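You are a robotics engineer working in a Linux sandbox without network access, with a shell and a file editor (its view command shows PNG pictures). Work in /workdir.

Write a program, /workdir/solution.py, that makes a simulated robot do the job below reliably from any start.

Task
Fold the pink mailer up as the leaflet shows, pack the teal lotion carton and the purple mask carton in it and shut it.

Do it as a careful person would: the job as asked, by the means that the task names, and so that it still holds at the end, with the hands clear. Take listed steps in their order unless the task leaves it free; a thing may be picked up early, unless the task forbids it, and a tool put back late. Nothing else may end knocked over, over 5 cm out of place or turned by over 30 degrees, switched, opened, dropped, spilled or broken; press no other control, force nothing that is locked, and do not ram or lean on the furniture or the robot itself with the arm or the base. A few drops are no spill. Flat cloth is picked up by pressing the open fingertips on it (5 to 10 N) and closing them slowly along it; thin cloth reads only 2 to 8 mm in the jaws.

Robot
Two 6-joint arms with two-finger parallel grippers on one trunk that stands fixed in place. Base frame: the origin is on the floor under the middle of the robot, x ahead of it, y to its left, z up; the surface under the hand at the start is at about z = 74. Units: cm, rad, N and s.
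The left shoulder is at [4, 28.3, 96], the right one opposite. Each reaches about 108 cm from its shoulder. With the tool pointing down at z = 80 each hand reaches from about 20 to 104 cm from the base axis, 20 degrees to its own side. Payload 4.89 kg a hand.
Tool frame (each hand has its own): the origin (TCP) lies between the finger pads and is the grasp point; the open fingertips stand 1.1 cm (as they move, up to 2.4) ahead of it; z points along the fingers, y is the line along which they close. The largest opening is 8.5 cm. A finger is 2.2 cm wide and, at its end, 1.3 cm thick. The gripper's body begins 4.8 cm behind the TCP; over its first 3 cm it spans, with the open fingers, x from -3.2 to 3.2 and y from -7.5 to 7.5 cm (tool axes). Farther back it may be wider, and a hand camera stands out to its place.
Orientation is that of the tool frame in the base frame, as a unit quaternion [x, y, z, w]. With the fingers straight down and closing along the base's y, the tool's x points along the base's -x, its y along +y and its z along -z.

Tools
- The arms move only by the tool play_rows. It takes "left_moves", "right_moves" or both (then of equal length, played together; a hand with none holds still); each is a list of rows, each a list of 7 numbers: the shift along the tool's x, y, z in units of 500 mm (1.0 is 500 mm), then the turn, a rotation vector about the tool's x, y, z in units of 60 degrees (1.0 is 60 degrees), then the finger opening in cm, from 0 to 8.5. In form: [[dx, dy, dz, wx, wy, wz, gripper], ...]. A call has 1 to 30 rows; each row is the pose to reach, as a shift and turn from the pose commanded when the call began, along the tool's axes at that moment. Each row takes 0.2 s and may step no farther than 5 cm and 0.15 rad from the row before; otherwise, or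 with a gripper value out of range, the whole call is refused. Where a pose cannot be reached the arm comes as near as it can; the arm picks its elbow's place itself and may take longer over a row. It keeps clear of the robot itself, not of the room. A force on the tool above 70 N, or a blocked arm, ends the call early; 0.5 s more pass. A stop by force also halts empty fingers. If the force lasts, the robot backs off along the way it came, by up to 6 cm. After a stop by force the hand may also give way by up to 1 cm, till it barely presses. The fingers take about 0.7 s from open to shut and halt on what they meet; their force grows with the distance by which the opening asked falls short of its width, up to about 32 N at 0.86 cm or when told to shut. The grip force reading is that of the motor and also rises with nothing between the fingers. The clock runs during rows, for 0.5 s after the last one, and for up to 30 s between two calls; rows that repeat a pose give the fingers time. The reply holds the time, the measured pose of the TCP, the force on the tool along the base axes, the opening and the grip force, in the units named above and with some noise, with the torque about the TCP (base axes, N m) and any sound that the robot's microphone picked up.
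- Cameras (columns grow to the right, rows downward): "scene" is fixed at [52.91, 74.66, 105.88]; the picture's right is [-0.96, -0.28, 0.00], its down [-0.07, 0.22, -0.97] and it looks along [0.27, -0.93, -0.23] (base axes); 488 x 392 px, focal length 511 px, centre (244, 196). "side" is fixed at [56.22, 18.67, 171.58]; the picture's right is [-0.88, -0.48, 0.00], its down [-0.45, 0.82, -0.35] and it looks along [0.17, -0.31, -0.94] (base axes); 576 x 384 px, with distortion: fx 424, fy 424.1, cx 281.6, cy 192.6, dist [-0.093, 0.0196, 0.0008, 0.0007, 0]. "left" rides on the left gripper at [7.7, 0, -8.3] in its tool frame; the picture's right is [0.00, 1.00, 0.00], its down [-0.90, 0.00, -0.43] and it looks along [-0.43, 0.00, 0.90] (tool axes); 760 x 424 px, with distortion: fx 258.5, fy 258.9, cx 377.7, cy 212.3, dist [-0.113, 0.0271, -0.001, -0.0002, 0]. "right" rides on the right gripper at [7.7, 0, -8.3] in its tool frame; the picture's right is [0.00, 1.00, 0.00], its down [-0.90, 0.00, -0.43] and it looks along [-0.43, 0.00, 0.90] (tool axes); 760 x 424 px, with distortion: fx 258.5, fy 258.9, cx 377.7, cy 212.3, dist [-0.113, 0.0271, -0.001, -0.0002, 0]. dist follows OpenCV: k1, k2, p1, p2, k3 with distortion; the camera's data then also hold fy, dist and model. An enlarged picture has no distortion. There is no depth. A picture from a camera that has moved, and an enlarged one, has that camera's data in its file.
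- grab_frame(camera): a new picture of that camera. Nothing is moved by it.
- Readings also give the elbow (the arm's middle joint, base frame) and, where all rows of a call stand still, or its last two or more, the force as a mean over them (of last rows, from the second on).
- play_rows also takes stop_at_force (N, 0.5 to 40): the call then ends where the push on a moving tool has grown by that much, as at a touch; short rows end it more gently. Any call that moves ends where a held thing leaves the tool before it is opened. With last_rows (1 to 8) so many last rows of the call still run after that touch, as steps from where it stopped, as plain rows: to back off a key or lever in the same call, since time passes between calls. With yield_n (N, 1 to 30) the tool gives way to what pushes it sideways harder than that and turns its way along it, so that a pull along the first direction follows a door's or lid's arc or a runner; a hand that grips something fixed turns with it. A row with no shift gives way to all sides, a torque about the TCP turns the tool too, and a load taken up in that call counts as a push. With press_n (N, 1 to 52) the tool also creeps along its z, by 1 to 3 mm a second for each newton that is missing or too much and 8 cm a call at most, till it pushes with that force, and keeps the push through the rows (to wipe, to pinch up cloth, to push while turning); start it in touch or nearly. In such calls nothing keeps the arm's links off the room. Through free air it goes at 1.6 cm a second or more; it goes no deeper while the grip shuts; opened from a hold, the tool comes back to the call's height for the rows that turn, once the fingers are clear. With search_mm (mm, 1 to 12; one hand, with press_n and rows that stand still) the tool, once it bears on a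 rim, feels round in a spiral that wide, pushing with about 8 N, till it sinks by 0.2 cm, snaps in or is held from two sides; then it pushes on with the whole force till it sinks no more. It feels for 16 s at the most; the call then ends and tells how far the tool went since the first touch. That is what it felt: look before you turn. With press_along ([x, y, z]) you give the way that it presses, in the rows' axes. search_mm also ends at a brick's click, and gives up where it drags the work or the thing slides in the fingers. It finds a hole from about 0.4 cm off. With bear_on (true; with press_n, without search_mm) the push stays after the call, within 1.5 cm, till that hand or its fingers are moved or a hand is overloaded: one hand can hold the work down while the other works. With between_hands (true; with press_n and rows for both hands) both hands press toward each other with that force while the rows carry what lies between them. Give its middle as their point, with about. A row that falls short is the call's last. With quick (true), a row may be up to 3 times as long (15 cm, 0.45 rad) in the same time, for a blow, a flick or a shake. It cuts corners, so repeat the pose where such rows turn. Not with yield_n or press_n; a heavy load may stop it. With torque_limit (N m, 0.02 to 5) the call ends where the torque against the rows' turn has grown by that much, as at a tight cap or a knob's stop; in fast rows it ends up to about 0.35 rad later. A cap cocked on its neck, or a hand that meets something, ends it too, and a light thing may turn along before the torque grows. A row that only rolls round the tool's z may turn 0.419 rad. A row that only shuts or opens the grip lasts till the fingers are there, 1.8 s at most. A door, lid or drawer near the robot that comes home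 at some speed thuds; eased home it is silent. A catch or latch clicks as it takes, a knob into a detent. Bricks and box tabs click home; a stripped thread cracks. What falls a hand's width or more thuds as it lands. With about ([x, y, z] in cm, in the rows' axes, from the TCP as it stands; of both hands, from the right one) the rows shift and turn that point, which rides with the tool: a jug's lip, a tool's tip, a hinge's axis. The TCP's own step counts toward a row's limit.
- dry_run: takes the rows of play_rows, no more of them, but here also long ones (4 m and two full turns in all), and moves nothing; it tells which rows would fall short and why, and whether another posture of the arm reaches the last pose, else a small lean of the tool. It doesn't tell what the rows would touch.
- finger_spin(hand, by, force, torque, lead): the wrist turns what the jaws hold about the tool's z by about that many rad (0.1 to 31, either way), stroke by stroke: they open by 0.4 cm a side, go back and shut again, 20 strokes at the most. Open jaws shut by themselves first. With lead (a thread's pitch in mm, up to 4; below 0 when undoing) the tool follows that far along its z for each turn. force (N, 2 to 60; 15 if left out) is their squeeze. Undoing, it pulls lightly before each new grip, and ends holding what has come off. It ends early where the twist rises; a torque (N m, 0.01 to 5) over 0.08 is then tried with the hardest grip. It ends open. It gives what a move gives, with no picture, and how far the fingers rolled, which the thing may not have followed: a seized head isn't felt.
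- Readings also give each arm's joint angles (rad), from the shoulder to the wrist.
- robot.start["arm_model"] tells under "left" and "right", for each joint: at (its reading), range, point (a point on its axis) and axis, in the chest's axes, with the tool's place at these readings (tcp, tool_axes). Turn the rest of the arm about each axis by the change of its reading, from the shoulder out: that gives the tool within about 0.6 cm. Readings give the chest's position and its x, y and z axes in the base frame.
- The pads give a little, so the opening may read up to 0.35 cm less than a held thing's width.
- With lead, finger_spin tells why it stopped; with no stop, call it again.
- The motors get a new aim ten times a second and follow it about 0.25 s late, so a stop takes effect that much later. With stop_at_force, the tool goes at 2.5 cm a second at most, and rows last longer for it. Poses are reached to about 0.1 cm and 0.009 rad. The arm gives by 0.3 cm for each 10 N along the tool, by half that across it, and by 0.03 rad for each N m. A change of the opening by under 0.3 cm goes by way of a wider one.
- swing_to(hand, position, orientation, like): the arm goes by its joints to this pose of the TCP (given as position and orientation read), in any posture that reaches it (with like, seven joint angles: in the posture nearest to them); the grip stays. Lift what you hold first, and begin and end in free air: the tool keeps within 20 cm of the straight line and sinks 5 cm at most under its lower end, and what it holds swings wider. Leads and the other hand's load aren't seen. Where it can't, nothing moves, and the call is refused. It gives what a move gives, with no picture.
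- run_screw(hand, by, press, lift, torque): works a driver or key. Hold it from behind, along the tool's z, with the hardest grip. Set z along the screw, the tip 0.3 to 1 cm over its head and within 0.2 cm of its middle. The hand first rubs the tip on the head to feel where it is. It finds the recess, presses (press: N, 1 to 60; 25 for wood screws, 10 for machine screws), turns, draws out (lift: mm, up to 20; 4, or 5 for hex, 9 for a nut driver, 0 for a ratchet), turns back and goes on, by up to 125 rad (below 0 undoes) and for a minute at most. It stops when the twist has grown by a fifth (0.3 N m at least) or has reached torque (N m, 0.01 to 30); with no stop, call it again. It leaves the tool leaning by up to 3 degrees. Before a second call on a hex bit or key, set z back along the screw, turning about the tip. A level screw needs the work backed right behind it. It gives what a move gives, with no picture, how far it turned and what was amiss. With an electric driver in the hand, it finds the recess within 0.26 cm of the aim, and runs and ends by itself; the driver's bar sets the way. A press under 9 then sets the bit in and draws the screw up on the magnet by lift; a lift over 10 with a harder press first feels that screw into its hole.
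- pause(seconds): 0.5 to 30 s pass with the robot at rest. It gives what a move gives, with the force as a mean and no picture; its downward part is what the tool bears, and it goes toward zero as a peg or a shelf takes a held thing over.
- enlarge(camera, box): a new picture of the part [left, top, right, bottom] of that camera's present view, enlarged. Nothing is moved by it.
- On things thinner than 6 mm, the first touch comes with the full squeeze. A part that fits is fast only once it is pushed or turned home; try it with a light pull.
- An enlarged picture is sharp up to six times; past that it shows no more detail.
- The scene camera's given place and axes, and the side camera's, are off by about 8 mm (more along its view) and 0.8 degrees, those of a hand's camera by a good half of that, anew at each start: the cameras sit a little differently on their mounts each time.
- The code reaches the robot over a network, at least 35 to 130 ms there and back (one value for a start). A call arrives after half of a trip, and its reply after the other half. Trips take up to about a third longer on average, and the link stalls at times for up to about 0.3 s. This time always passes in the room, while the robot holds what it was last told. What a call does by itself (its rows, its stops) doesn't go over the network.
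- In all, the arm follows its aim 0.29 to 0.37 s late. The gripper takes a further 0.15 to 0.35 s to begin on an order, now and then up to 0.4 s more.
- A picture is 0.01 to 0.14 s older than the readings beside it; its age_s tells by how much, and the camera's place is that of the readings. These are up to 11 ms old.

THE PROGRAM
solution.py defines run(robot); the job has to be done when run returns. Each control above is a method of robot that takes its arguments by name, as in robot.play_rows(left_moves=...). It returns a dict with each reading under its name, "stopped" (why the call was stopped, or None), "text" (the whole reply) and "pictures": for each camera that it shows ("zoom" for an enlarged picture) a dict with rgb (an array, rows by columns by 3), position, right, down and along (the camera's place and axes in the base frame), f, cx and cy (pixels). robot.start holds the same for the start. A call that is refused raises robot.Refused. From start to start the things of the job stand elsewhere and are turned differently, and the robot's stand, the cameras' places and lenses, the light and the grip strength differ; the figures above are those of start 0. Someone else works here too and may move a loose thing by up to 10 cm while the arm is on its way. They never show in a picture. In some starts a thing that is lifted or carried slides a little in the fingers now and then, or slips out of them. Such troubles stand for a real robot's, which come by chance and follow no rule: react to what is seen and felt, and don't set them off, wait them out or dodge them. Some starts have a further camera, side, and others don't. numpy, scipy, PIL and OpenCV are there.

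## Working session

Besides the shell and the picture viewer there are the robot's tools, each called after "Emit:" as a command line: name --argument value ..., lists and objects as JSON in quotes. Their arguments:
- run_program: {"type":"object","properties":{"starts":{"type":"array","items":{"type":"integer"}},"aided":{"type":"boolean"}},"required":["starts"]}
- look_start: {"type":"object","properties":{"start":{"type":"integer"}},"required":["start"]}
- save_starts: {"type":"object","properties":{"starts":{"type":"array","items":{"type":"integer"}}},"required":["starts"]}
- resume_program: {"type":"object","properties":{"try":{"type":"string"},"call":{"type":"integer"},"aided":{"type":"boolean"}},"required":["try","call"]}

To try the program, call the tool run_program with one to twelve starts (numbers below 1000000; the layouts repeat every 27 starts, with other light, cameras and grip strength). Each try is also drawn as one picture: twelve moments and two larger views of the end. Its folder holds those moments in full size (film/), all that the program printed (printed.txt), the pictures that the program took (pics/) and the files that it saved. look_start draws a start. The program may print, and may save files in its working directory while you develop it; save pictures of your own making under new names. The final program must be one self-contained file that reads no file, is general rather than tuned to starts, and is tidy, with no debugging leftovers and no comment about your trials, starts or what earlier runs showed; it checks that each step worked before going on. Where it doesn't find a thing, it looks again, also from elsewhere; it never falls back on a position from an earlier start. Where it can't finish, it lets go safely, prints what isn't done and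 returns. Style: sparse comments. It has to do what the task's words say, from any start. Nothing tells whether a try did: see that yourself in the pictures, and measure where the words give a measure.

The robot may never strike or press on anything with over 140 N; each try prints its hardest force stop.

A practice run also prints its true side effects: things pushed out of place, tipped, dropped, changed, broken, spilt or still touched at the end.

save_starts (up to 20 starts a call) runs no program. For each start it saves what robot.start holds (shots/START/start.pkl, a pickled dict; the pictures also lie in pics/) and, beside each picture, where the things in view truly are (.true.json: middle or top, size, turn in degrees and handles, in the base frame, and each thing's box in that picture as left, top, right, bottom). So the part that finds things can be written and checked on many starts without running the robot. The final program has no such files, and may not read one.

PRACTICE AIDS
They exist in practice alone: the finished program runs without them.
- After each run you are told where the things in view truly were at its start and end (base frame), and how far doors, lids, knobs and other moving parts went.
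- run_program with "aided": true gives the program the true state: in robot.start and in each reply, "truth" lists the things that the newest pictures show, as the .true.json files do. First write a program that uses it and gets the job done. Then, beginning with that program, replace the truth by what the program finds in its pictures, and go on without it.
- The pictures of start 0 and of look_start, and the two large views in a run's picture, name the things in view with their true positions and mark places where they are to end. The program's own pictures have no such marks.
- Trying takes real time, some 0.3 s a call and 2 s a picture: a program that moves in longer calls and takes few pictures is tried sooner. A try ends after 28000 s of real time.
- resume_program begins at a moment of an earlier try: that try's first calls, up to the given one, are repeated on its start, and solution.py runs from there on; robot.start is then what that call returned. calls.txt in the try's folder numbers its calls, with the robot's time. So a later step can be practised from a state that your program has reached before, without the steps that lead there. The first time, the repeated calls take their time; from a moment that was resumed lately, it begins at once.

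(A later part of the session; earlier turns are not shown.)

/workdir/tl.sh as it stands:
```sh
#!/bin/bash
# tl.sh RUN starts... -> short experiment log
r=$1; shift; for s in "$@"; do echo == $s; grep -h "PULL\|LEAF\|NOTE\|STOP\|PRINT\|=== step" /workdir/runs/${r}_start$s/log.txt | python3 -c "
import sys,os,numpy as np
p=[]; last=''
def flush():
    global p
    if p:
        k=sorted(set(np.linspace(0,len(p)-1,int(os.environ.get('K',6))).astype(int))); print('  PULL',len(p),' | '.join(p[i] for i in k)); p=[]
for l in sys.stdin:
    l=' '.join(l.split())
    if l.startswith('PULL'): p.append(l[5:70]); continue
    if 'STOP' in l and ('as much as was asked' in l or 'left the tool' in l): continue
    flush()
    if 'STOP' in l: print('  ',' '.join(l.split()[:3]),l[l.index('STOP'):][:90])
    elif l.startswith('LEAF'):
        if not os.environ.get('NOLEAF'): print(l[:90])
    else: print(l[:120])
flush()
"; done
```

Emit:
run_program --starts '[0,4,6,13,14,17,18,22,23]' --aided true

```text
start 0: the program crashed; ended at 1208 s after 331 calls; force stops 0; side effects: care box front is still touched; care leaflet is still touched; picture: runs/060_start0/film.png
truly, at the start (base frame, cm): pink mailer middle [77.7, -6.1, 74.3], turned -59.0 degrees; teal lotion carton middle [76.9, 20.4, 74.9], turned -165.0 degrees; pink mailer inside top [78.0, -5.9, 74.4], turned -59.0 degrees; purple mask carton middle [69.4, -35.1, 74.9], turned -21.0 degrees; pink mailer left inner wall middle [68.1, 9.8, 74.1], turned to 0.0 degrees (shut 90.0, open 0.0); pink mailer left wall top middle [69.8, 6.9, 74.1], turned to 0.1 degrees (shut 90.0, open 0.0); pink mailer right front ear middle [76.4, -19.5, 74.4], turned to -0.0 degrees (shut 90.0, open 0.0); pink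 mailer left outer wall middle [71.5, 4.0, 74.1], turned to 0.7 degrees (shut 90.0, open 0.0); pink mailer front wall middle [70.7, -10.4, 74.3], turned to 0.0 degrees (shut 90.0, open 0.0); pink mailer left front ear middle [65.2, -1.1, 74.2], turned to 0.9 degrees (shut 90.0, open 0.0); pink mailer left back ear middle [79.0, 7.2, 74.2], turned to 0.9 degrees (shut 90.0, open 0.0); teal colour bowl middle [70.3, -53.0, 76.6], turned 20.0 degrees; pink mailer right outer wall middle [83.9, -16.3, 74.4], turned to -0.6 degrees (shut 90.0, open 0.0); pink mailer right wall top middle [85.6, -19.2, 74.4], turned to -0.2 degrees (shut 90.0, open 0.0); pink mailer right inner wall middle [87.3, -22.0, 74.4], turned to -0.1 degrees (shut 90.0, open 0.0); clamp bar middle [78.0, 44.8, 75.4], turned 0.0 degrees
truly, at the end (base frame, cm): pink mailer middle [63.5, 1.7, 78.2], turned -89.0 degrees; teal lotion carton middle [76.4, 20.4, 74.9], turned -166.0 degrees; pink mailer inside top [63.9, 1.7, 78.3], turned -89.0 degrees; purple mask carton middle [69.4, -35.1, 74.9], turned -21.0 degrees; pink mailer front wall middle [58.5, 1.6, 82.4], turned to 79.1 degrees (shut 90.0, open 0.0); pink mailer tuck flap middle [86.8, 2.1, 75.9], turned to 33.1 degrees (shut 90.0, open 0.0); pink mailer lid middle [79.5, 2.0, 75.4], turned to 3.4 degrees (shut 90.0, open 0.0); mailer leaflet middle [94.1, -0.3, 87.5], turned -89.0 degrees; pink mailer left front ear middle [58.4, 12.3, 82.2], turned to 0.3 degrees (shut 90.0, open 0.0); pink mailer right front ear middle [58.7, -9.2, 82.2], turned to 0.0 degrees (shut 90.0, open 0.0); pink mailer left lid wing middle [79.3, 11.9, 75.4], turned to 0.3 degrees (shut 90.0, open 0.0); pink mailer right lid wing middle [79.6, -8.0, 75.3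], turned to -0.2 degrees (shut 90.0, open 0.0); pink mailer left outer wall middle [63.3, 13.6, 78.2], turned to 0.0 degrees (shut 90.0, open 0.0); pink mailer back wall middle [71.5, 1.8, 76.6], turned to 1.7 degrees (shut 90.0, open 0.0); pink mailer right outer wall middle [63.7, -10.2, 78.2], turned to 0.0 degrees (shut 90.0, open 0.0); pink mailer left wall top middle [63.2, 17.0, 78.2], turned to -0.1 degrees (shut 90.0, open 0.0)
truly, parts that move: pink mailer left inner wall turns from 90 (shut) to 0 (open) degrees: 0 at the start, -0.1 to 0.2 on the way, 0 at the end; pink mailer left wall top turns from 90 (shut) to 0 (open) degrees: 0.1 at the start, -0.2 to 0.7 on the way, -0.1 at the end; pink mailer right front ear turns from 90 (shut) to 0 (open) degrees: -0 at the start, -0 to -0 on the way, 0 at the end; pink mailer left outer wall turns from 90 (shut) to 0 (open) degrees: 0.7 at the start, 0 to 0.9 on the way, 0 at the end; pink mailer front wall turns from 90 (shut) to 0 (open) degrees: 0 at the start, 0 to 99.1 on the way, 79.1 at the end; pink mailer left front ear turns from 90 (shut) to 0 (open) degrees: 0.9 at the start, 0.3 to 0.9 on the way, 0.3 at the end; pink mailer left back ear turns from 90 (shut) to 0 (open) degrees: 0.9 at the start, 0.3 to 1 on the way, 0.3 at the end; pink mailer right outer wall turns from 90 (shut) to 0 (open) degrees: -0.6 at the start, -3.2 to 0.4 on the way, 0 at the end
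fold the back wall up: could not free the blank from the leaflet
call limit

start 4: the program ran to its end; ended at 333 s after 143 calls; force stops 2, the hardest at 70 N; side effects: none; picture: runs/060_start4/film.png
truly, at the start (base frame, cm): pink mailer middle [73.4, -2.7, 74.2], turned -25.0 degrees; teal lotion carton middle [73.1, 35.2, 74.9], turned -97.0 degrees; pink mailer inside top [73.6, -2.4, 74.4], turned -25.0 degrees; purple mask carton middle [79.9, -31.2, 74.9], turned 82.0 degrees; pink mailer left lid wing middle [71.4, 16.2, 74.3], turned to -0.0 degrees (shut 90.0, open 0.0); pink mailer left back ear middle [67.2, 9.2, 74.3], turned to -0.0 degrees (shut 90.0, open 0.0); pink mailer left inner wall middle [56.7, 5.2, 74.3], turned to 0.0 degrees (shut 90.0, open 0.0); pink mailer left wall top middle [59.6, 3.8, 74.2], turned to 0.1 degrees (shut 90.0, open 0.0); pink mailer left outer wall middle [62.7, 2.4, 74.2], turned to 0.1 degrees (shut 90.0, open 0.0); pink mailer lid middle [80.4, 12.0, 74.3], turned to -0.5 degrees (shut 90.0, open 0.0); pink mailer back wall middle [77.0, 4.7, 74.3], turned to -1.1 degrees (shut 90.0, open 0.0); pink mailer front wall middle [69.9, -10.1, 74.2], turned to 1.1 degrees (shut 90.0, open 0.0); pink mailer tuck flap middle [83.7, 18.9, 74.2], turned to 0.0 degrees (shut 90.0, open 0.0); pink mailer left front ear middle [60.3, -5.4, 74.2], turned to 0.2 degrees (shut 90.0, open 0.0); clamp bar middle [73.0, 44.8, 75.4], turned 0.0 degrees; pink mailer right front ear middle [79.7, -14.6, 74.2], turned to 0.2 degrees (shut 90.0, open 0.0)
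truly, at the end (base frame, cm): pink mailer middle [70.2, 4.2, 74.4], turned -18.0 degrees; teal lotion carton middle [73.1, 35.3, 74.9], turned -97.0 degrees; pink mailer inside top [70.3, 4.5, 74.5], turned -18.0 degrees; purple mask carton middle [79.9, -31.2, 74.9], turned 82.0 degrees; pink mailer left lid wing middle [65.9, 22.7, 75.2], turned to 0.4 degrees (shut 90.0, open 0.0); pink mailer left inner wall middle [53.3, 9.6, 76.4], turned to 44.2 degrees (shut 90.0, open 0.0); pink mailer left back ear middle [62.5, 15.2, 74.7], turned to 0.6 degrees (shut 90.0, open 0.0); pink mailer left wall top middle [55.7, 8.9, 74.3], turned to 0.2 degrees (shut 90.0, open 0.0); pink mailer left outer wall middle [58.9, 7.9, 74.4], turned to -0.3 degrees (shut 90.0, open 0.0); pink mailer lid middle [75.3, 19.6, 75.2], turned to 1.1 degrees (shut 90.0, open 0.0); pink mailer tuck flap middle [77.7, 26.8, 75.8], turned to 0.7 degrees (shut 90.0, open 0.0); clamp bar middle [73.0, 44.8, 75.4], turned 0.0 degrees; teal colour bowl middle [65.3, -53.0, 76.6], turned 20.0 degrees; pink mailer back wall middle [72.8, 11.9, 74.7], turned to 0.9 degrees (shut 90.0, open 0.0); clamp bar middle [73.0, 49.0, 75.4], turned 0.0 degrees; pink mailer left front ear middle [57.5, -0.1, 74.2], turned to 0.9 degrees (shut 90.0, open 0.0)
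truly, parts that move: pink mailer left lid wing turns from 90 (shut) to 0 (open) degrees: -0 at the start, -0 to 0.4 on the way, 0.4 at the end; pink mailer left back ear turns from 90 (shut) to 0 (open) degrees: -0 at the start, -0 to 0.7 on the way, 0.6 at the end; pink mailer left inner wall turns from 90 (shut) to 0 (open) degrees: 0 at the start, 0 to 105.3 on the way, 44.2 at the end; pink mailer left wall top turns from 90 (shut) to 0 (open) degrees: 0.1 at the start, -1.9 to 14.4 on the way, 0.2 at the end; pink mailer left outer wall turns from 90 (shut) to 0 (open) degrees: 0.1 at the start, -9.2 to 6.2 on the way, -0.3 at the end; pink mailer lid turns from 90 (shut) to 0 (open) degrees: -0.5 at the start, -0.7 to 2.5 on the way, 1.1 at the end; pink mailer back wall turns from 90 (shut) to 0 (open) degrees: -1.1 at the start, -1.7 to 2.7 on the way, 0.9 at the end; pink mailer front wall turns from 90 (shut) to 0 (open) degrees: 1.1 at the start, 0.6 to 1.7 on the way, 1.4 at the end
free the blank from the leaflet: the blank and the stand are not both seen
fold the back wall up: could not free the blank from the leaflet
free the blank from the leaflet: the blank and the stand are not both seen
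fold the back wall up: could not free the blank from the leaflet
fold the back wall up: a move was stopped: stopped in row 21 (left hand): the force on the tool passed its limit at 70 N (the readings are from after the stop); the commanded pose is now the measured one
Stopped: could not fold the back wall up. Not done: fold the back wall up.

start 6: the program ran to its end; ended at 263 s after 123 calls; force stops 0; side effects: none; picture: runs/060_start6/film.png
truly, at the start (base frame, cm): pink mailer middle [69.4, -6.4, 74.2], turned -95.0 degrees; teal lotion carton middle [64.9, 23.5, 74.9], turned 62.0 degrees; pink mailer inside top [69.8, -6.4, 74.4], turned -95.0 degrees; purple mask carton middle [83.8, -29.3, 74.9], turned 132.0 degrees; clamp bar middle [73.0, 39.8, 75.4], turned 0.0 degrees; pink mailer left inner wall middle [71.0, 12.1, 74.3], turned to -0.2 degrees (shut 90.0, open 0.0); clamp bar middle [73.0, 44.0, 75.4], turned 0.0 degrees; bar rest middle [73.0, 44.0, 74.5], turned 0.0 degrees; pink mailer left wall top middle [70.7, 8.8, 74.3], turned to -0.2 degrees (shut 90.0, open 0.0); clamp bar middle [73.0, 48.2, 75.4], turned 0.0 degrees; pink mailer left outer wall middle [70.5, 5.5, 74.3], turned to -0.4 degrees (shut 90.0, open 0.0); pink mailer left front ear middle [62.3, 5.0, 74.3], turned to -0.1 degrees (shut 90.0, open 0.0); pink mailer left back ear middle [78.4, 3.6, 74.3], turned to -0.0 degrees (shut 90.0, open 0.0); pink mailer right front ear middle [60.5, -16.4, 74.2], turned to 1.0 degrees (shut 90.0, open 0.0); pink mailer right wall top middle [68.1, -21.6, 74.1], turned to 0.1 degrees (shut 90.0, open 0.0); pink mailer right inner wall middle [67.8, -24.9, 74.1], turned to 0.1 degrees (shut 90.0, open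 0.0)
truly, at the end (base frame, cm): pink mailer middle [59.2, 1.5, 74.3], turned -96.0 degrees; teal lotion carton middle [63.6, 28.3, 74.9], turned 43.0 degrees; pink mailer inside top [59.6, 1.4, 74.4], turned -96.0 degrees; purple mask carton middle [83.8, -29.3, 74.9], turned 132.0 degrees; pink mailer left front ear middle [53.7, 12.9, 76.8], turned to 1.0 degrees (shut 90.0, open 0.0); pink mailer left inner wall middle [61.3, 19.9, 74.5], turned to 0.2 degrees (shut 90.0, open 0.0); pink mailer left wall top middle [60.9, 16.7, 74.4], turned to -0.1 degrees (shut 90.0, open 0.0); pink mailer right inner wall middle [57.2, -17.0, 74.2], turned to 0.3 degrees (shut 90.0, open 0.0); pink mailer left outer wall middle [60.6, 13.3, 74.4], turned to -0.6 degrees (shut 90.0, open 0.0); pink mailer right wall top middle [57.5, -13.7, 74.2], turned to 0.1 degrees (shut 90.0, open 0.0); pink mailer right front ear middle [51.2, -8.5, 76.5], turned to 0.0 degrees (shut 90.0, open 0.0); pink mailer right outer wall middle [57.9, -10.3, 74.2], turned to 0.9 degrees (shut 90.0, open 0.0); pink mailer front wall middle [52.4, 2.2, 76.7], turned to 54.1 degrees (shut 90.0, open 0.0); pink mailer left back ear middle [68.4, 11.3, 74.4], turned to 0.0 degrees (shut 90.0, open 0.0); clamp bar middle [73.0, 39.8, 75.4], turned 0.0 degrees; pink mailer right back ear middle [66.0, -10.1, 74.2], turned to 1.0 degrees (shut 90.0, open 0.0)
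truly, parts that move: pink mailer left inner wall turns from 90 (shut) to 0 (open) degrees: -0.2 at the start, -0.2 to 3.2 on the way, 0.2 at the end; pink mailer left wall top turns from 90 (shut) to 0 (open) degrees: -0.2 at the start, -0.3 to 4.7 on the way, -0.1 at the end; pink mailer left outer wall turns from 90 (shut) to 0 (open) degrees: -0.4 at the start, -2.5 to 2.8 on the way, -0.6 at the end; pink mailer left front ear turns from 90 (shut) to 0 (open) degrees: -0.1 at the start, -0.1 to 1.4 on the way, 1 at the end; pink mailer left back ear turns from 90 (shut) to 0 (open) degrees: -0 at the start, -0.1 to 0.1 on the way, 0 at the end; pink mailer right front ear turns from 90 (shut) to 0 (open) degrees: 1 at the start, -2.8 to 1.2 on the way, 0 at the end; pink mailer right wall top turns from 90 (shut) to 0 (open) degrees: 0.1 at the start, -0.2 to 1.1 on the way, 0.1 at the end; pink mailer right inner wall turns from 90 (shut) to 0 (open) degrees: 0.1 at the start, -0 to 0.6 on the way, 0.3 at the end
free the blank from the leaflet: the blank and the stand are not both seen
fold the back wall up: could not free the blank from the leaflet
free the blank from the leaflet: the blank and the stand are not both seen
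fold the back wall up: could not free the blank from the leaflet
Stopped: the mailer is not found in the shape expected. Not done: fold the back wall up.

start 13: the program crashed; ended at 1011 s after 331 calls; force stops 0; side effects: care box is still touched; care box front is still touched; care leaflet is still touched; picture: runs/060_start13/film.png
truly, at the start (base frame, cm): pink mailer middle [77.7, 0.1, 74.2], turned -127.0 degrees; teal lotion carton middle [69.3, 29.1, 74.9], turned -63.0 degrees; pink mailer inside top [78.0, -0.1, 74.4], turned -127.0 degrees; purple mask carton middle [77.3, -27.7, 74.9], turned -30.0 degrees; pink mailer left front ear middle [77.7, 13.6, 74.2], turned to -0.0 degrees (shut 90.0, open 0.0); clamp bar middle [73.0, 54.8, 75.4], turned 0.0 degrees; teal colour bowl middle [65.3, -43.0, 76.6], turned 20.0 degrees; tint tray middle [67.5, -69.0, 76.6], turned -90.0 degrees; pink mailer front wall middle [71.1, 5.1, 74.2], turned to 0.1 degrees (shut 90.0, open 0.0); clamp bar middle [73.0, 59.0, 75.4], turned 0.0 degrees; bar rest middle [73.0, 59.0, 74.5], turned 0.0 degrees; pink mailer left wall top middle [86.9, 12.3, 74.2], turned to 0.2 degrees (shut 90.0, open 0.0); pink mailer left inner wall middle [88.9, 14.9, 74.2], turned to 0.4 degrees (shut 90.0, open 0.0); pink mailer left outer wall middle [84.8, 9.6, 74.2], turned to -0.7 degrees (shut 90.0, open 0.0)
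truly, at the end (base frame, cm): pink mailer middle [63.7, -4.4, 78.1], turned -100.0 degrees; teal lotion carton middle [69.3, 29.1, 74.9], turned -63.0 degrees; pink mailer inside top [64.1, -4.5, 78.2], turned -100.0 degrees; purple mask carton middle [77.5, -29.1, 74.9], turned -19.0 degrees; pink mailer front wall middle [59.4, -3.7, 82.5], turned to 86.2 degrees (shut 90.0, open 0.0); pink mailer tuck flap middle [86.9, -8.6, 75.3], turned to 0.3 degrees (shut 90.0, open 0.0); pink mailer lid middle [79.3, -7.3, 75.4], turned to 11.0 degrees (shut 90.0, open 0.0); pink mailer left front ear middle [61.3, 6.9, 82.3], turned to -0.1 degrees (shut 90.0, open 0.0); pink mailer left lid wing middle [81.1, 2.5, 75.3], turned to -2.8 degrees (shut 90.0, open 0.0); pink mailer left outer wall middle [65.8, 7.3, 78.1], turned to -0.8 degrees (shut 90.0, open 0.0); pink mailer right front ear middle [57.5, -14.2, 82.4], turned to 0.2 degrees (shut 90.0, open 0.0); pink mailer back wall middle [71.5, -5.9, 76.1], turned to 3.7 degrees (shut 90.0, open 0.0); pink mailer right lid wing middle [77.6, -17.0, 75.5], turned to 0.1 degrees (shut 90.0, open 0.0); pink mailer left wall top middle [66.4, 10.6, 78.0], turned to -0.4 degrees (shut 90.0, open 0.0); pink mailer right outer wall middle [61.5, -16.1, 78.1], turned to -0.7 degrees (shut 90.0, open 0.0); pink mailer left back ear middle [73.3, 4.8, 76.1], turned to 0.4 degrees (shut 90.0, open 0.0)
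truly, parts that move: pink mailer left front ear turns from 90 (shut) to 0 (open) degrees: -0 at the start, -0.1 to 0.4 on the way, -0.1 at the end; pink mailer front wall turns from 90 (shut) to 0 (open) degrees: 0.1 at the start, -0.6 to 101.7 on the way, 86.2 at the end; pink mailer left wall top turns from 90 (shut) to 0 (open) degrees: 0.2 at the start, -0.5 to 1.2 on the way, -0.4 at the end; pink mailer left inner wall turns from 90 (shut) to 0 (open) degrees: 0.4 at the start, -0.5 to 1.8 on the way, 0.1 at the end; pink mailer left outer wall turns from 90 (shut) to 0 (open) degrees: -0.7 at the start, -4.1 to 0.3 on the way, -0.8 at the end; pink mailer right inner wall turns from 90 (shut) to 0 (open) degrees: 0.1 at the start, -0.2 to 0.4 on the way, 0.1 at the end; pink mailer right wall top turns from 90 (shut) to 0 (open) degrees: 0.2 at the start, -0.2 to 0.8 on the way, -0.1 at the end; pink mailer right outer wall turns from 90 (shut) to 0 (open) degrees: -0.2 at the start, -1.2 to 1.8 on the way, -0.7 at the end
fold the back wall up: could not free the blank from the leaflet
call limit

start 14: the program ran to its end; ended at 280 s after 132 calls; force stops 0; side effects: none; picture: runs/060_start14/film.png
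truly, at the start (base frame, cm): pink mailer middle [81.1, 16.7, 74.2], turned 160.0 degrees; teal lotion carton middle [88.4, 36.0, 74.9], turned -43.0 degrees; pink mailer inside top [80.9, 16.3, 74.3], turned 160.0 degrees; purple mask carton middle [98.8, -16.2, 74.9], turned -4.0 degrees; pink mailer right inner wall middle [63.6, 23.1, 74.2], turned to -0.0 degrees (shut 90.0, open 0.0); pink mailer right wall top middle [66.7, 22.0, 74.2], turned to -0.0 degrees (shut 90.0, open 0.0); pink mailer right front ear middle [73.8, 27.9, 74.2], turned to -0.0 degrees (shut 90.0, open 0.0); pink mailer right outer wall middle [69.9, 20.8, 74.2], turned to -0.0 degrees (shut 90.0, open 0.0); pink mailer right back ear middle [68.2, 12.8, 74.2], turned to 0.1 degrees (shut 90.0, open 0.0); pink mailer front wall middle [83.9, 24.3, 74.2], turned to -0.2 degrees (shut 90.0, open 0.0); clamp bar middle [83.0, 59.8, 75.4], turned 0.0 degrees; pink mailer right lid wing middle [66.1, 4.9, 74.2], turned to 0.1 degrees (shut 90.0, open 0.0)
truly, at the end (base frame, cm): pink mailer middle [86.5, 13.6, 74.2], turned -169.0 degrees; teal lotion carton middle [85.5, 47.0, 74.9], turned -59.0 degrees; pink mailer inside top [86.6, 13.2, 74.4], turned -169.0 degrees; purple mask carton middle [98.8, -16.2, 74.9], turned -4.0 degrees; teal colour bowl middle [75.3, -38.0, 76.6], turned 20.0 degrees; pink mailer right front ear middle [74.5, 19.5, 74.3], turned to -0.1 degrees (shut 90.0, open 0.0); pink mailer right inner wall middle [69.6, 10.4, 76.7], turned to 55.9 degrees (shut 90.0, open 0.0); pink mailer right lid wing middle [79.7, -4.2, 74.2], turned to 0.5 degrees (shut 90.0, open 0.0); pink mailer right wall top middle [71.5, 10.8, 74.2], turned to 1.9 degrees (shut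 90.0, open 0.0); pink mailer front wall middle [85.0, 21.6, 74.3], turned to -0.2 degrees (shut 90.0, open 0.0); pink mailer right outer wall middle [74.8, 11.4, 74.2], turned to -0.1 degrees (shut 90.0, open 0.0); pink mailer right back ear middle [77.4, 3.7, 74.2], turned to 0.4 degrees (shut 90.0, open 0.0); clamp bar middle [83.0, 59.8, 75.4], turned 0.0 degrees; pink mailer tuck flap middle [90.9, -9.9, 74.2], turned to 0.4 degrees (shut 90.0, open 0.0); pink colour bowl middle [92.3, -39.0, 76.6], turned -20.0 degrees
truly, parts that move: pink mailer right inner wall turns from 90 (shut) to 0 (open) degrees: -0 at the start, -0 to 103.5 on the way, 55.9 at the end; pink mailer right wall top turns from 90 (shut) to 0 (open) degrees: -0 at the start, -0.1 to 14 on the way, 1.9 at the end; pink mailer right front ear turns from 90 (shut) to 0 (open) degrees: -0 at the start, -1.1 to 1 on the way, -0.1 at the end; pink mailer right outer wall turns from 90 (shut) to 0 (open) degrees: -0 at the start, -11.7 to 6 on the way, -0.1 at the end; pink mailer right back ear turns from 90 (shut) to 0 (open) degrees: 0.1 at the start, 0.1 to 0.5 on the way, 0.4 at the end; pink mailer front wall turns from 90 (shut) to 0 (open) degrees: -0.2 at the start, -0.9 to 1.7 on the way, -0.2 at the end; pink mailer right lid wing turns from 90 (shut) to 0 (open) degrees: 0.1 at the start, 0.1 to 0.5 on the way, 0.5 at the end; pink mailer tuck flap turns from 90 (shut) to 0 (open) degrees: 0 at the start, -0.5 to 0.4 on the way, 0.4 at the end
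free the blank from the leaflet: the blank and the stand are not both seen
fold the back wall up: the mailer is not found in the shape expected
Stopped: the mailer is not found in the shape expected. Not done: fold the back wall up.

start 17: the program crashed; ended at 869 s after 331 calls; force stops 1, the hardest at 97 N; side effects: none; picture: runs/060_start17/film.png
truly, at the start (base frame, cm): pink mailer middle [79.0, 14.4, 74.3], turned -81.0 degrees; teal lotion carton middle [70.0, 39.8, 74.9], turned -93.0 degrees; pink mailer inside top [79.4, 14.5, 74.4], turned -81.0 degrees; purple mask carton middle [67.3, -12.7, 74.9], turned -46.0 degrees; pink mailer left inner wall middle [76.1, 32.8, 74.3], turned to -0.0 degrees (shut 90.0, open 0.0); pink mailer left front ear middle [69.4, 23.8, 74.2], turned to -0.0 degrees (shut 90.0, open 0.0); pink mailer left wall top middle [76.6, 29.5, 74.3], turned to -0.1 degrees (shut 90.0, open 0.0); clamp bar middle [78.0, 59.8, 75.4], turned 0.0 degrees; pink mailer right front ear middle [72.6, 2.5, 74.2], turned to 0.1 degrees (shut 90.0, open 0.0); pink mailer left outer wall middle [77.1, 26.2, 74.3], turned to -0.4 degrees (shut 90.0, open 0.0); clamp bar middle [78.0, 64.0, 75.4], turned 0.0 degrees; bar rest middle [78.0, 64.0, 74.5], turned 0.0 degrees; clamp bar middle [78.0, 68.2, 75.4], turned 0.0 degrees; pink mailer front wall middle [70.9, 13.1, 74.2], turned to 0.0 degrees (shut 90.0, open 0.0); pink mailer right inner wall middle [81.8, -4.0, 74.2], turned to -0.0 degrees (shut 90.0, open 0.0); pink mailer right wall top middle [81.3, -0.7, 74.2], turned to -0.0 degrees (shut 90.0, open 0.0)
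truly, at the end (base frame, cm): pink mailer middle [55.4, 14.5, 74.2], turned -96.0 degrees; teal lotion carton middle [66.4, 44.2, 74.9], turned -139.0 degrees; pink mailer inside top [55.8, 14.4, 74.3], turned -96.0 degrees; purple mask carton middle [61.9, -11.1, 74.9], turned -59.0 degrees; pink mailer left front ear middle [50.0, 25.9, 76.7], turned to 0.1 degrees (shut 90.0, open 0.0); pink mailer left inner wall middle [57.5, 32.9, 74.2], turned to 0.3 degrees (shut 90.0, open 0.0); pink mailer left wall top middle [57.1, 29.7, 74.2], turned to 0.2 degrees (shut 90.0, open 0.0); pink mailer left outer wall middle [56.7, 26.3, 74.2], turned to 0.0 degrees (shut 90.0, open 0.0); pink mailer left back ear middle [64.6, 24.3, 74.2], turned to 0.3 degrees (shut 90.0, open 0.0); pink mailer right inner wall middle [53.4, -4.0, 74.2], turned to -0.1 degrees (shut 90.0, open 0.0); pink mailer front wall middle [48.8, 15.2, 76.8], turned to 59.0 degrees (shut 90.0, open 0.0); pink mailer left lid wing middle [72.7, 22.5, 74.2], turned to 0.0 degrees (shut 90.0, open 0.0); pink mailer right wall top middle [53.8, -0.7, 74.2], turned to -0.2 degrees (shut 90.0, open 0.0); teal colour bowl middle [70.3, -38.0, 76.6], turned 20.0 degrees; pink mailer back wall middle [63.6, 13.6, 74.1], turned to 0.1 degrees (shut 90.0, open 0.0); pink mailer right outer wall middle [54.1, 2.6, 74.2], turned to 0.1 degrees (shut 90.0, open 0.0)
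truly, parts that move: pink mailer left inner wall turns from 90 (shut) to 0 (open) degrees: -0 at the start, -0 to 0.9 on the way, 0.3 at the end; pink mailer left front ear turns from 90 (shut) to 0 (open) degrees: -0 at the start, -0 to 0.3 on the way, 0.1 at the end; pink mailer left wall top turns from 90 (shut) to 0 (open) degrees: -0.1 at the start, -0.1 to 0.6 on the way, 0.2 at the end; pink mailer right front ear turns from 90 (shut) to 0 (open) degrees: 0.1 at the start, 0 to 0.4 on the way, -0 at the end; pink mailer left outer wall turns from 90 (shut) to 0 (open) degrees: -0.4 at the start, -1.8 to 0.9 on the way, 0 at the end; pink mailer front wall turns from 90 (shut) to 0 (open) degrees: 0 at the start, 0 to 106.7 on the way, 59 at the end; pink mailer right inner wall turns from 90 (shut) to 0 (open) degrees: -0 at the start, -0.1 to 5.1 on the way, -0.1 at the end; pink mailer right wall top turns from 90 (shut) to 0 (open) degrees: -0 at the start, -0.2 to 6.8 on the way, -0.2 at the end
free the blank from the leaflet: the card is not between the fingers
fold the back wall up: could not free the blank from the leaflet
free the blank from the leaflet: a move was stopped: stopped in row 9 (left hand): the force on the tool passed its limit at 97 N (the readings are from after the stop); the commanded pose is now the measured one
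slide the blank to the edge: the blank is out of reach
slide the blank to the edge: the blank is out of reach
slide the blank to the edge: the blank is out of reach
slide the blank to the edge: the blank is out of reach
slide the blank to the edge: the blank is out of reach
slide the blank to the edge: the blank is out of reach
slide the blank to the edge: the blank is out of reach
slide the blank to the edge: the blank is out of reach
fold the back wall up: could not slide the blank to the edge
slide the blank to the edge: the blank is out of reach
slide the blank to the edge: the blank is out of reach
slide the blank to the edge: the blank is out of reach
slide the blank to the edge: the blank is out of reach
slide the blank to the edge: the blank is out of reach
slide the blank to the edge: the blank is out of reach
call limit

start 18: the program crashed; ended at 1136 s after 331 calls; force stops 2, the hardest at 70 N; side effects: care box left inner is still touched; picture: runs/060_start18/film.png
truly, at the start (base frame, cm): pink mailer middle [79.7, -14.8, 74.3], turned -17.0 degrees; teal lotion carton middle [72.8, 18.6, 74.9], turned -29.0 degrees; pink mailer inside top [79.8, -14.4, 74.4], turned -17.0 degrees; purple mask carton middle [70.1, -33.6, 74.9], turned -5.0 degrees; pink mailer left lid wing middle [75.0, 3.6, 74.5], turned to -0.0 degrees (shut 90.0, open 0.0); pink mailer left inner wall middle [61.9, -9.4, 74.3], turned to -0.0 degrees (shut 90.0, open 0.0); pink mailer left back ear middle [71.8, -4.0, 74.4], turned to -0.0 degrees (shut 90.0, open 0.0); pink mailer left wall top middle [65.1, -10.4, 74.3], turned to -0.0 degrees (shut 90.0, open 0.0); teal colour bowl middle [65.3, -48.0, 76.6], turned 20.0 degrees; pink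 mailer left front ear middle [67.1, -19.4, 74.2], turned to 0.0 degrees (shut 90.0, open 0.0); pink mailer left outer wall middle [68.3, -11.4, 74.3], turned to -0.0 degrees (shut 90.0, open 0.0); pink mailer front wall middle [77.3, -22.6, 74.2], turned to 0.6 degrees (shut 90.0, open 0.0); pink mailer lid middle [84.4, 0.7, 74.5], turned to -0.0 degrees (shut 90.0, open 0.0); pink mailer tuck flap middle [86.7, 8.0, 74.5], turned to -0.0 degrees (shut 90.0, open 0.0); pink mailer back wall middle [82.1, -7.0, 74.4], turned to -0.4 degrees (shut 90.0, open 0.0); pink colour bowl middle [82.3, -49.0, 76.6], turned -20.0 degrees
truly, at the end (base frame, cm): pink mailer middle [56.6, -22.6, 74.3], turned 6.0 degrees; teal lotion carton middle [68.7, 18.8, 74.9], turned -33.0 degrees; pink mailer inside top [56.5, -22.2, 74.4], turned 6.0 degrees; purple mask carton middle [70.3, -36.2, 74.9], turned 10.0 degrees; pink mailer left inner wall middle [41.2, -24.2, 76.5], turned to 85.1 degrees (shut 90.0, open 0.0); pink mailer left wall top middle [41.4, -24.2, 73.5], turned to 13.6 degrees (shut 90.0, open 0.0); pink mailer left outer wall middle [44.7, -23.9, 73.7], turned to -3.6 degrees (shut 90.0, open 0.0); pink mailer left back ear middle [45.0, -15.8, 73.9], turned to -0.0 degrees (shut 90.0, open 0.0); pink mailer left front ear middle [46.7, -31.8, 74.0], turned to 0.8 degrees (shut 90.0, open 0.0); pink mailer left lid wing middle [45.0, -7.5, 73.9], turned to 0.1 degrees (shut 90.0, open 0.0); pink mailer back wall middle [55.7, -14.5, 74.2], turned to 0.2 degrees (shut 90.0, open 0.0); pink mailer front wall middle [57.4, -30.8, 74.3], turned to 0.1 degrees (shut 90.0, open 0.0); pink mailer right back ear middle [66.4, -13.5, 74.6], turned to 0.6 degrees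 (shut 90.0, open 0.0); pink mailer right lid wing middle [64.7, -5.4, 74.6], turned to 0.7 degrees (shut 90.0, open 0.0); pink mailer lid middle [54.9, -6.5, 74.2], turned to -0.0 degrees (shut 90.0, open 0.0); pink mailer right outer wall middle [68.4, -21.4, 74.4], turned to -5.2 degrees (shut 90.0, open 0.0)
truly, parts that move: pink mailer left lid wing turns from 90 (shut) to 0 (open) degrees: -0 at the start, -0 to 0.2 on the way, 0.1 at the end; pink mailer left inner wall turns from 90 (shut) to 0 (open) degrees: -0 at the start, -0 to 86.1 on the way, 85.1 at the end; pink mailer left back ear turns from 90 (shut) to 0 (open) degrees: -0 at the start, -0 to -0 on the way, -0 at the end; pink mailer left wall top turns from 90 (shut) to 0 (open) degrees: -0 at the start, -0 to 19.1 on the way, 13.6 at the end; pink mailer left front ear turns from 90 (shut) to 0 (open) degrees: 0 at the start, 0 to 1.3 on the way, 0.8 at the end; pink mailer left outer wall turns from 90 (shut) to 0 (open) degrees: -0 at the start, -3.6 to 6.1 on the way, -3.6 at the end; pink mailer front wall turns from 90 (shut) to 0 (open) degrees: 0.6 at the start, 0.1 to 1.3 on the way, 0.1 at the end; pink mailer lid turns from 90 (shut) to 0 (open) degrees: -0 at the start, -0.5 to 1.4 on the way, -0 at the end
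fold the back wall up: could not free the blank from the leaflet
call limit

start 22: the program ran to its end; ended at 392 s after 212 calls; force stops 1, the hardest at 70 N; side effects: none; picture: runs/060_start22/film.png
truly, at the start (base frame, cm): pink mailer middle [75.5, 1.2, 74.2], turned -69.0 degrees; teal lotion carton middle [72.1, 31.4, 74.9], turned 124.0 degrees; pink mailer inside top [75.9, 1.3, 74.4], turned -69.0 degrees; purple mask carton middle [84.4, -27.0, 74.9], turned 89.0 degrees; pink mailer left inner wall middle [69.0, 18.6, 74.1], turned to -0.0 degrees (shut 90.0, open 0.0); pink mailer right front ear middle [71.7, -11.7, 74.4], turned to -0.0 degrees (shut 90.0, open 0.0); pink mailer left wall top middle [70.1, 15.5, 74.1], turned to 0.0 degrees (shut 90.0, open 0.0); clamp bar middle [73.0, 44.8, 75.4], turned 0.0 degrees; pink mailer left front ear middle [64.2, 8.4, 74.2], turned to 0.7 degrees (shut 90.0, open 0.0); pink mailer left outer wall middle [71.3, 12.3, 74.1], turned to 0.7 degrees (shut 90.0, open 0.0); clamp bar middle [73.0, 49.0, 75.4], turned 0.0 degrees; pink mailer front wall middle [67.9, -1.7, 74.2], turned to -0.0 degrees (shut 90.0, open 0.0); bar rest middle [73.0, 49.0, 74.5], turned 0.0 degrees; pink mailer right wall top middle [80.9, -13.2, 74.3], turned to -0.0 degrees (shut 90.0, open 0.0); pink mailer right inner wall middle [82.0, -16.2, 74.2], turned to -0.0 degrees (shut 90.0, open 0.0); pink mailer right outer wall middle [79.7, -10.0, 74.3], turned to -1.3 degrees (shut 90.0, open 0.0)
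truly, at the end (base frame, cm): pink mailer middle [75.8, 9.6, 74.3], turned -54.0 degrees; teal lotion carton middle [71.2, 32.8, 74.9], turned 119.0 degrees; pink mailer inside top [76.1, 9.9, 74.4], turned -54.0 degrees; purple mask carton middle [84.6, -27.6, 74.9], turned 86.0 degrees; pink mailer left inner wall middle [64.8, 24.6, 74.2], turned to -0.1 degrees (shut 90.0, open 0.0); pink mailer left wall top middle [66.8, 22.0, 74.2], turned to 0.3 degrees (shut 90.0, open 0.0); pink mailer left front ear middle [62.9, 13.6, 74.2], turned to 1.0 degrees (shut 90.0, open 0.0); pink mailer left outer wall middle [68.8, 19.3, 74.2], turned to 0.7 degrees (shut 90.0, open 0.0); pink mailer left back ear middle [75.9, 23.1, 74.2], turned to 1.1 degrees (shut 90.0, open 0.0); clamp bar middle [73.0, 44.8, 75.4], turned 0.0 degrees; teal colour bowl middle [65.3, -53.0, 76.6], turned 20.0 degrees; clamp bar middle [73.0, 49.0, 75.4], turned 0.0 degrees; bar rest middle [73.0, 49.0, 74.5], turned 0.0 degrees; pink mailer front wall middle [69.2, 4.8, 74.3], turned to 0.1 degrees (shut 90.0, open 0.0); pink mailer left lid wing middle [83.0, 27.3, 74.3], turned to 0.3 degrees (shut 90.0, open 0.0); clamp bar middle [73.0, 53.2, 75.4], turned 0.0 degrees
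truly, parts that move: pink mailer left inner wall turns from 90 (shut) to 0 (open) degrees: -0 at the start, -0.1 to 0.4 on the way, -0.1 at the end; pink mailer right front ear turns from 90 (shut) to 0 (open) degrees: -0 at the start, -3.2 to -0 on the way, -1.2 at the end; pink mailer left wall top turns from 90 (shut) to 0 (open) degrees: 0 at the start, -0.3 to 1.1 on the way, 0.3 at the end; pink mailer left front ear turns from 90 (shut) to 0 (open) degrees: 0.7 at the start, 0.6 to 1.1 on the way, 1 at the end; pink mailer left outer wall turns from 90 (shut) to 0 (open) degrees: 0.7 at the start, -0.9 to 1.2 on the way, 0.7 at the end; pink mailer front wall turns from 90 (shut) to 0 (open) degrees: -0 at the start, -0.9 to 0.4 on the way, 0.1 at the end; pink mailer right wall top turns from 90 (shut) to 0 (open) degrees: -0 at the start, -0.5 to 1.2 on the way, -0.2 at the end; pink mailer right inner wall turns from 90 (shut) to 0 (open) degrees: -0 at the start, -0.3 to 1.3 on the way, 0.2 at the end
free the blank from the leaflet: the blank does not slide
fold the back wall up: could not free the blank from the leaflet
free the blank from the leaflet: the blank does not slide
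fold the back wall up: could not free the blank from the leaflet
free the blank from the leaflet: the blank does not slide
fold the back wall up: could not free the blank from the leaflet
Stopped: could not fold the back wall up. Not done: fold the back wall up.

start 23: the program ran to its end; ended at 295 s after 165 calls; force stops 3, the hardest at 70 N; side effects: none; picture: runs/060_start23/film.png
truly, at the start (base frame, cm): pink mailer middle [80.5, 20.6, 74.3], turned -137.0 degrees; teal lotion carton middle [70.3, 46.1, 74.9], turned 68.0 degrees; pink mailer inside top [80.8, 20.3, 74.5], turned -137.0 degrees; purple mask carton middle [67.7, -4.5, 74.9], turned -128.0 degrees; clamp bar middle [73.0, 54.8, 75.4], turned 0.0 degrees; pink mailer right inner wall middle [66.8, 8.0, 74.2], turned to 0.1 degrees (shut 90.0, open 0.0); clamp bar middle [73.0, 59.0, 75.4], turned 0.0 degrees; bar rest middle [73.0, 59.0, 74.5], turned 0.0 degrees; pink mailer right wall top middle [69.2, 10.2, 74.2], turned to 0.1 degrees (shut 90.0, open 0.0); pink mailer front wall middle [75.0, 26.6, 74.3], turned to 0.0 degrees (shut 90.0, open 0.0); clamp bar middle [73.0, 63.2, 75.4], turned 0.0 degrees; pink mailer right front ear middle [67.1, 19.2, 74.2], turned to 1.1 degrees (shut 90.0, open 0.0); pink mailer right outer wall middle [71.7, 12.5, 74.2], turned to 1.0 degrees (shut 90.0, open 0.0); pink mailer left front ear middle [82.9, 33.8, 74.5], turned to -0.0 degrees (shut 90.0, open 0.0); pink mailer right back ear middle [78.0, 7.3, 74.2], turned to 1.2 degrees (shut 90.0, open 0.0); pink mailer right lid wing middle [84.2, 1.9, 74.2], turned to 0.7 degrees (shut 90.0, open 0.0)
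truly, at the end (base frame, cm): pink mailer middle [67.1, 27.3, 74.1], turned -145.0 degrees; teal lotion carton middle [71.1, 48.9, 74.9], turned 83.0 degrees; pink mailer inside top [67.3, 26.9, 74.3], turned -145.0 degrees; purple mask carton middle [64.2, -7.6, 74.9], turned -121.0 degrees; pink mailer right front ear middle [53.7, 27.7, 74.2], turned to 1.1 degrees (shut 90.0, open 0.0); pink mailer right inner wall middle [52.5, 17.1, 76.2], turned to 43.7 degrees (shut 90.0, open 0.0); pink mailer front wall middle [62.4, 34.0, 74.1], turned to 0.0 degrees (shut 90.0, open 0.0); pink mailer right outer wall middle [57.3, 20.5, 74.1], turned to 0.0 degrees (shut 90.0, open 0.0); pink mailer right wall top middle [54.5, 18.5, 74.1], turned to -0.1 degrees (shut 90.0, open 0.0); teal colour bowl middle [65.3, -43.0, 76.6], turned 20.0 degrees; pink mailer right back ear middle [62.9, 14.5, 74.2], turned to 0.9 degrees (shut 90.0, open 0.0); pink mailer left front ear middle [71.3, 40.0, 74.2], turned to 1.0 degrees (shut 90.0, open 0.0); pink mailer back wall middle [71.8, 20.5, 74.2], turned to 0.1 degrees (shut 90.0, open 0.0); pink mailer left outer wall middle [76.9, 34.0, 74.1], turned to 0.0 degrees (shut 90.0, open 0.0); pink mailer right lid wing middle [68.2, 8.2, 74.3], turned to 0.9 degrees (shut 90.0, open 0.0); pink mailer left wall top middle [79.7, 36.0, 74.1], turned to 0.2 degrees (shut 90.0, open 0.0)
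truly, parts that move: pink mailer right inner wall turns from 90 (shut) to 0 (open) degrees: 0.1 at the start, -0.1 to 92 on the way, 43.7 at the end; pink mailer right wall top turns from 90 (shut) to 0 (open) degrees: 0.1 at the start, -0.2 to 13 on the way, -0.1 at the end; pink mailer front wall turns from 90 (shut) to 0 (open) degrees: 0 at the start, -1.6 to 1.2 on the way, 0 at the end; pink mailer right front ear turns from 90 (shut) to 0 (open) degrees: 1.1 at the start, 0.4 to 1.4 on the way, 1.1 at the end; pink mailer right outer wall turns from 90 (shut) to 0 (open) degrees: 1 at the start, -9.7 to 2.9 on the way, 0 at the end; pink mailer left front ear turns from 90 (shut) to 0 (open) degrees: -0 at the start, -0.1 to 1.4 on the way, 1 at the end; pink mailer right back ear turns from 90 (shut) to 0 (open) degrees: 1.2 at the start, 0.3 to 2 on the way, 0.9 at the end; pink mailer right lid wing turns from 90 (shut) to 0 (open) degrees: 0.7 at the start, 0.2 to 1.3 on the way, 0.9 at the end
free the blank from the leaflet: the blank does not slide
fold the back wall up: could not free the blank from the leaflet
free the blank from the leaflet: a move was stopped: out of reach
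fold the back wall up: could not free the blank from the leaflet
free the blank from the leaflet: the blank does not slide
fold the back wall up: could not free the blank from the leaflet
Stopped: could not fold the back wall up. Not done: fold the back wall up.
```

```bash
cd /workdir; K=5 ./tl.sh 060 0 13 6 | grep -v "NOTE draw" | cut -c1-250 | awk '/^==/{n=0} n++<26'
```

```text
== 0
=== step 0 find the things after call 0
LEAF True [0.91] [100.23 -0.57] -88.6 [-4.2 3.5]
=== step 1 fold the back wall up after call 9
LEAF True [0.98] [92.14 -0.32] -89.3 [-4.4 3.8]
LEAF True [0.5] [88.60 -1.91] -85.0 [-4.8 3.8]
LEAF True [0.56] [84.86 -1.46] -85.0 [-4.5 3.9]
LEAF True [0.61] [88.82 -1.02] -85.3 [-3.9 3.7]
NOTE held right t 95 [-0.3 0.1 0.3] skew 1 [ 0. 28. -0.1]
  PULL 24 t5 -0.02 A12,-1 g0.30 M-0.0 B5 | t30 0.24 A50,-0 g0.58 M0.1 B16 | t60 0.29 A50,-0 g0.58 M0.1 B17 | t91 0.30 A50,-1 g0.58 M-0.0 B16 | t121 0.33 A50,-0 g0.58 M-0.0 B17
LEAF True [0.79] [84.20 0.22] -88.8 [-3.1 4.7]
NOTE held right t 229 [-0.3 1.1 0.3] skew 0 [ 0. 26.9 -0.1]
  PULL 24 t5 1.38 A11,-0 g0.30 M0.0 B4 | t30 1.58 A48,-0 g0.60 M0.0 B17 | t60 1.65 A49,-0 g0.60 M0.0 B18 | t91 1.67 A50,-0 g0.60 M0.0 B19 | t121 1.68 A49,-0 g0.60 M0.0 B19
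LEAF True [0.93] [84.14 -0.44] -89.0 [-2.9 5. ]
NOTE held right t 363 [-0.3 1.2 0.3] skew 0 [ 0. 26.7 -0.1]
  PULL 24 t5 1.42 A11,-0 g0.28 M0.0 B4 | t30 1.63 A48,-0 g0.58 M-0.1 B17 | t60 1.66 A49,-0 g0.58 M-0.0 B18 | t91 1.69 A50,-0 g0.58 M-0.0 B19 | t121 1.71 A50,-0 g0.58 M0.0 B19
LEAF True [0.92] [84.57 -0.50] -88.6 [-2.9 5. ]
NOTE held right t 498 [-0.2 1. 0.3] skew 0 [ 0. 26.7 -0.1]
  PULL 24 t5 1.36 A11,-0 g0.25 M0.0 B4 | t30 1.59 A48,-0 g0.59 M-0.0 B17 | t60 1.66 A50,-0 g0.59 M0.0 B18 | t91 1.66 A49,-0 g0.59 M-0.0 B18 | t121 1.68 A50,-1 g0.59 M-0.0 B19
LEAF True [0.93] [84.46 -0.65] -88.8 [-2.9 5. ]
NOTE held right t 632 [-0.2 1. 0.3] skew 0 [ 0. 26.7 -0.1]
LEAF True [0.74] [87.84 -0.84] -88.3 [-3.3 4.9]
PRINT fold the back wall up: could not free the blank from the leaflet
LEAF True [0.78] [85.76 -0.86] -88.4 [-3.4 4.9]
LEAF True [0.81] [87.55 -0.58] -88.5 [-3. 4.9]
NOTE held right t 692 [-0.3 -0. 0.3] skew 0 [ 0. 26.8 -0.1]
  PULL 24 t5 0.13 A11,-0 g0.31 M-0.1 B3 | t30 0.48 A45,-0 g0.86 M-0.0 B15 | t60 0.41 A36,-1 g0.71 M-0.1 B11 | t91 0.39 A36,-1 g0.71 M-0.1 B12 | t121 0.39 A36,-1 g0.71 M-0.1 B12
LEAF True [0.88] [84.98 -0.53] -89.4 [-2.8 4.9]
NOTE held right t 826 [-0. 0.7 0.3] skew 0 [ 0. 26.7 -0.1]
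== 13
=== step 0 find the things after call 0
LEAF True [0.86] [97.28 9.90] -89.9 [14.9 5.1]
=== step 1 fold the back wall up after call 9
LEAF True [0.9] [85.11 5.68] -101.4 [14.9 5.4]
LEAF True [0.9] [83.32 5.07] -103.7 [15. 5.4]
LEAF True [0.91] [78.71 4.79] -106.1 [14.9 5.5]
LEAF True [0.78] [82.65 4.09] -107.6 [14.8 5.9]
NOTE held left t 93 [2.3 0. 0.3] skew 33 [-7.6 23.6 -0.1]
  PULL 5 t5 0.37 A11,4 g0.33 M-0.2 B4 | t10 0.43 A21,7 g0.33 M-0.1 B9 | t14 0.65 A30,10 g0.44 M-0.1 B12 | t19 1.20 A38,13 g1.07 M-0.1 B16 | t24 2.01 A34,11 g2.13 M-0.1 B15
LEAF True [0.77] [84.98 10.81] -91.3 [14.9 5.9]
NOTE held left t 131 [2.8 0.7 0.3] skew 32 [-7.6 23.7 -0.1]
  PULL 6 t5 1.14 A11,4 g0.30 M0.1 B5 | t10 1.19 A14,5 g0.30 M-0.0 B6 | t14 1.45 A21,8 g0.30 M-0.0 B9 | t19 1.88 A28,10 g0.75 M-0.0 B12 | t29 2.94 A28,10 g1.68 M-0.0 B12
LEAF True [0.76] [84.88 11.71] -90.3 [14.9 5.8]
NOTE held left t 173 [4.4 0.8 0.3] skew 32 [-7.7 23.8 -0.1]
  PULL 20 t5 1.04 A11,4 g0.32 M0.1 B6 | t24 1.95 A27,9 g0.31 M-0.1 B13 | t48 2.73 A27,9 g0.36 M-0.3 B13 | t73 3.55 A28,9 g0.34 M-0.2 B13 | t97 5.15 A25,12 g0.29 M-0.2 B10
LEAF True [0.88] [86.86 13.55] -95.4 [15. 5.1]
NOTE held left t 287 [9.3 0.8 0.3] skew 34 [-7.8 24.3 -0.1]
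  PULL 17 t5 0.74 A11,5 g0.34 M0.0 B5 | t24 1.96 A27,10 g0.44 M-0.2 B12 | t44 2.98 A28,9 g0.72 M-0.3 B13 | t63 3.73 A27,10 g0.54 M-0.3 B12 | t82 5.33 A27,13 g0.47 M-0.5 B12
LEAF True [0.79] [87.06 13.10] -97.3 [14.7 5.1]
NOTE held left t 389 [10.4 0.7 0.3] skew 34 [-7.8 24.3 -0.1]
  PULL 25 t5 0.97 A12,5 g0.28 M0.1 B5 | t34 2.48 A26,10 g0.33 M-0.2 B13 | t63 3.30 A28,11 g0.34 M-0.2 B14 | t92 3.39 A28,12 g0.33 M-0.1 B14 | t121 3.47 A28,12 g0.31 M-0.1 B14
LEAF True [0.88] [86.26 12.65] -91.5 [14.8 4.4]
NOTE held left t 530 [7.3 0.4 0.3] skew 35 [-7.9 24.9 -0.1]
  PULL 25 t5 0.43 A11,5 g0.32 M0.1 B5 | t34 0.52 A28,12 g0.34 M0.2 B13 | t63 0.61 A27,11 g0.34 M0.2 B13 | t92 0.70 A27,11 g0.34 M0.2 B13 | t121 0.78 A28,12 g0.34 M0.2 B13
LEAF True [0.75] [85.77 10.50] -90.4 [14.9 4.6]
NOTE held left t 669 [3.7 0.4 0.3] skew 34 [-7.7 25. -0.1]
  PULL 25 t5 0.46 A11,5 g0.32 M0.0 B5 | t34 0.62 A28,12 g0.34 M0.2 B12 | t63 0.78 A28,11 g0.34 M0.2 B12 | t92 0.90 A28,11 g0.34 M0.2 B11 | t121 1.14 A28,12 g0.34 M0.2 B11
LEAF True [0.74] [86.35 10.24] -90.7 [14.9 4.2]
== 6
=== step 0 find the things after call 0
LEAF True [0.84] [93.45 2.60] -78.1 [7.8 2. ]
=== step 1 fold the back wall up after call 9
LEAF True [0.96] [89.77 2.90] -75.8 [7.4 2.9]
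LEAF True [0.92] [83.55 2.24] -77.1 [7.3 3.2]
LEAF True [0.79] [84.41 1.14] -77.3 [7.4 3.3]
NOTE held left t 74 [5.1 0.3 0.3] skew 29 [-3.4 29.3 -0.1]
  PULL 7 t5 0.60 A11,4 g0.31 M0.2 B6 | t10 0.62 A14,5 g0.31 M0.2 B9 | t20 1.32 A29,8 g0.29 M0.0 B13 | t25 1.74 A30,8 g0.29 M-0.1 B14 | t35 6.04 A6,3 g0.32 M-0.1 B3
PRINT free the blank from the leaflet: the blank and the stand are not both seen
LEAF True [0.95] [83.63 2.00] -58.6 [-1.7 1.8]
PRINT fold the back wall up: could not free the blank from the leaflet
LEAF True [0.76] [84.52 -3.08] -60.9 [-1.5 2.9]
NOTE held left t 164 [2. 0.2 0.3] skew 39 [-7.2 27. -0.1]
  PULL 7 t5 0.60 A10,5 g0.31 M0.0 B7 | t10 0.85 A13,6 g0.31 M0.2 B11 | t20 1.67 A22,10 g0.31 M0.3 B15 | t25 2.22 A29,12 g0.27 M0.3 B19 | t35 5.01 A26,12 g0.31 M0.2 B17
PRINT free the blank from the leaflet: the blank and the stand are not both seen
LEAF True [0.86] [83.91 3.33] -62.5 [-5.2 1.7]
PRINT fold the back wall up: could not free the blank from the leaflet
PRINT Stopped: the mailer is not found in the shape expected. Not done: fold the back wall up.
```

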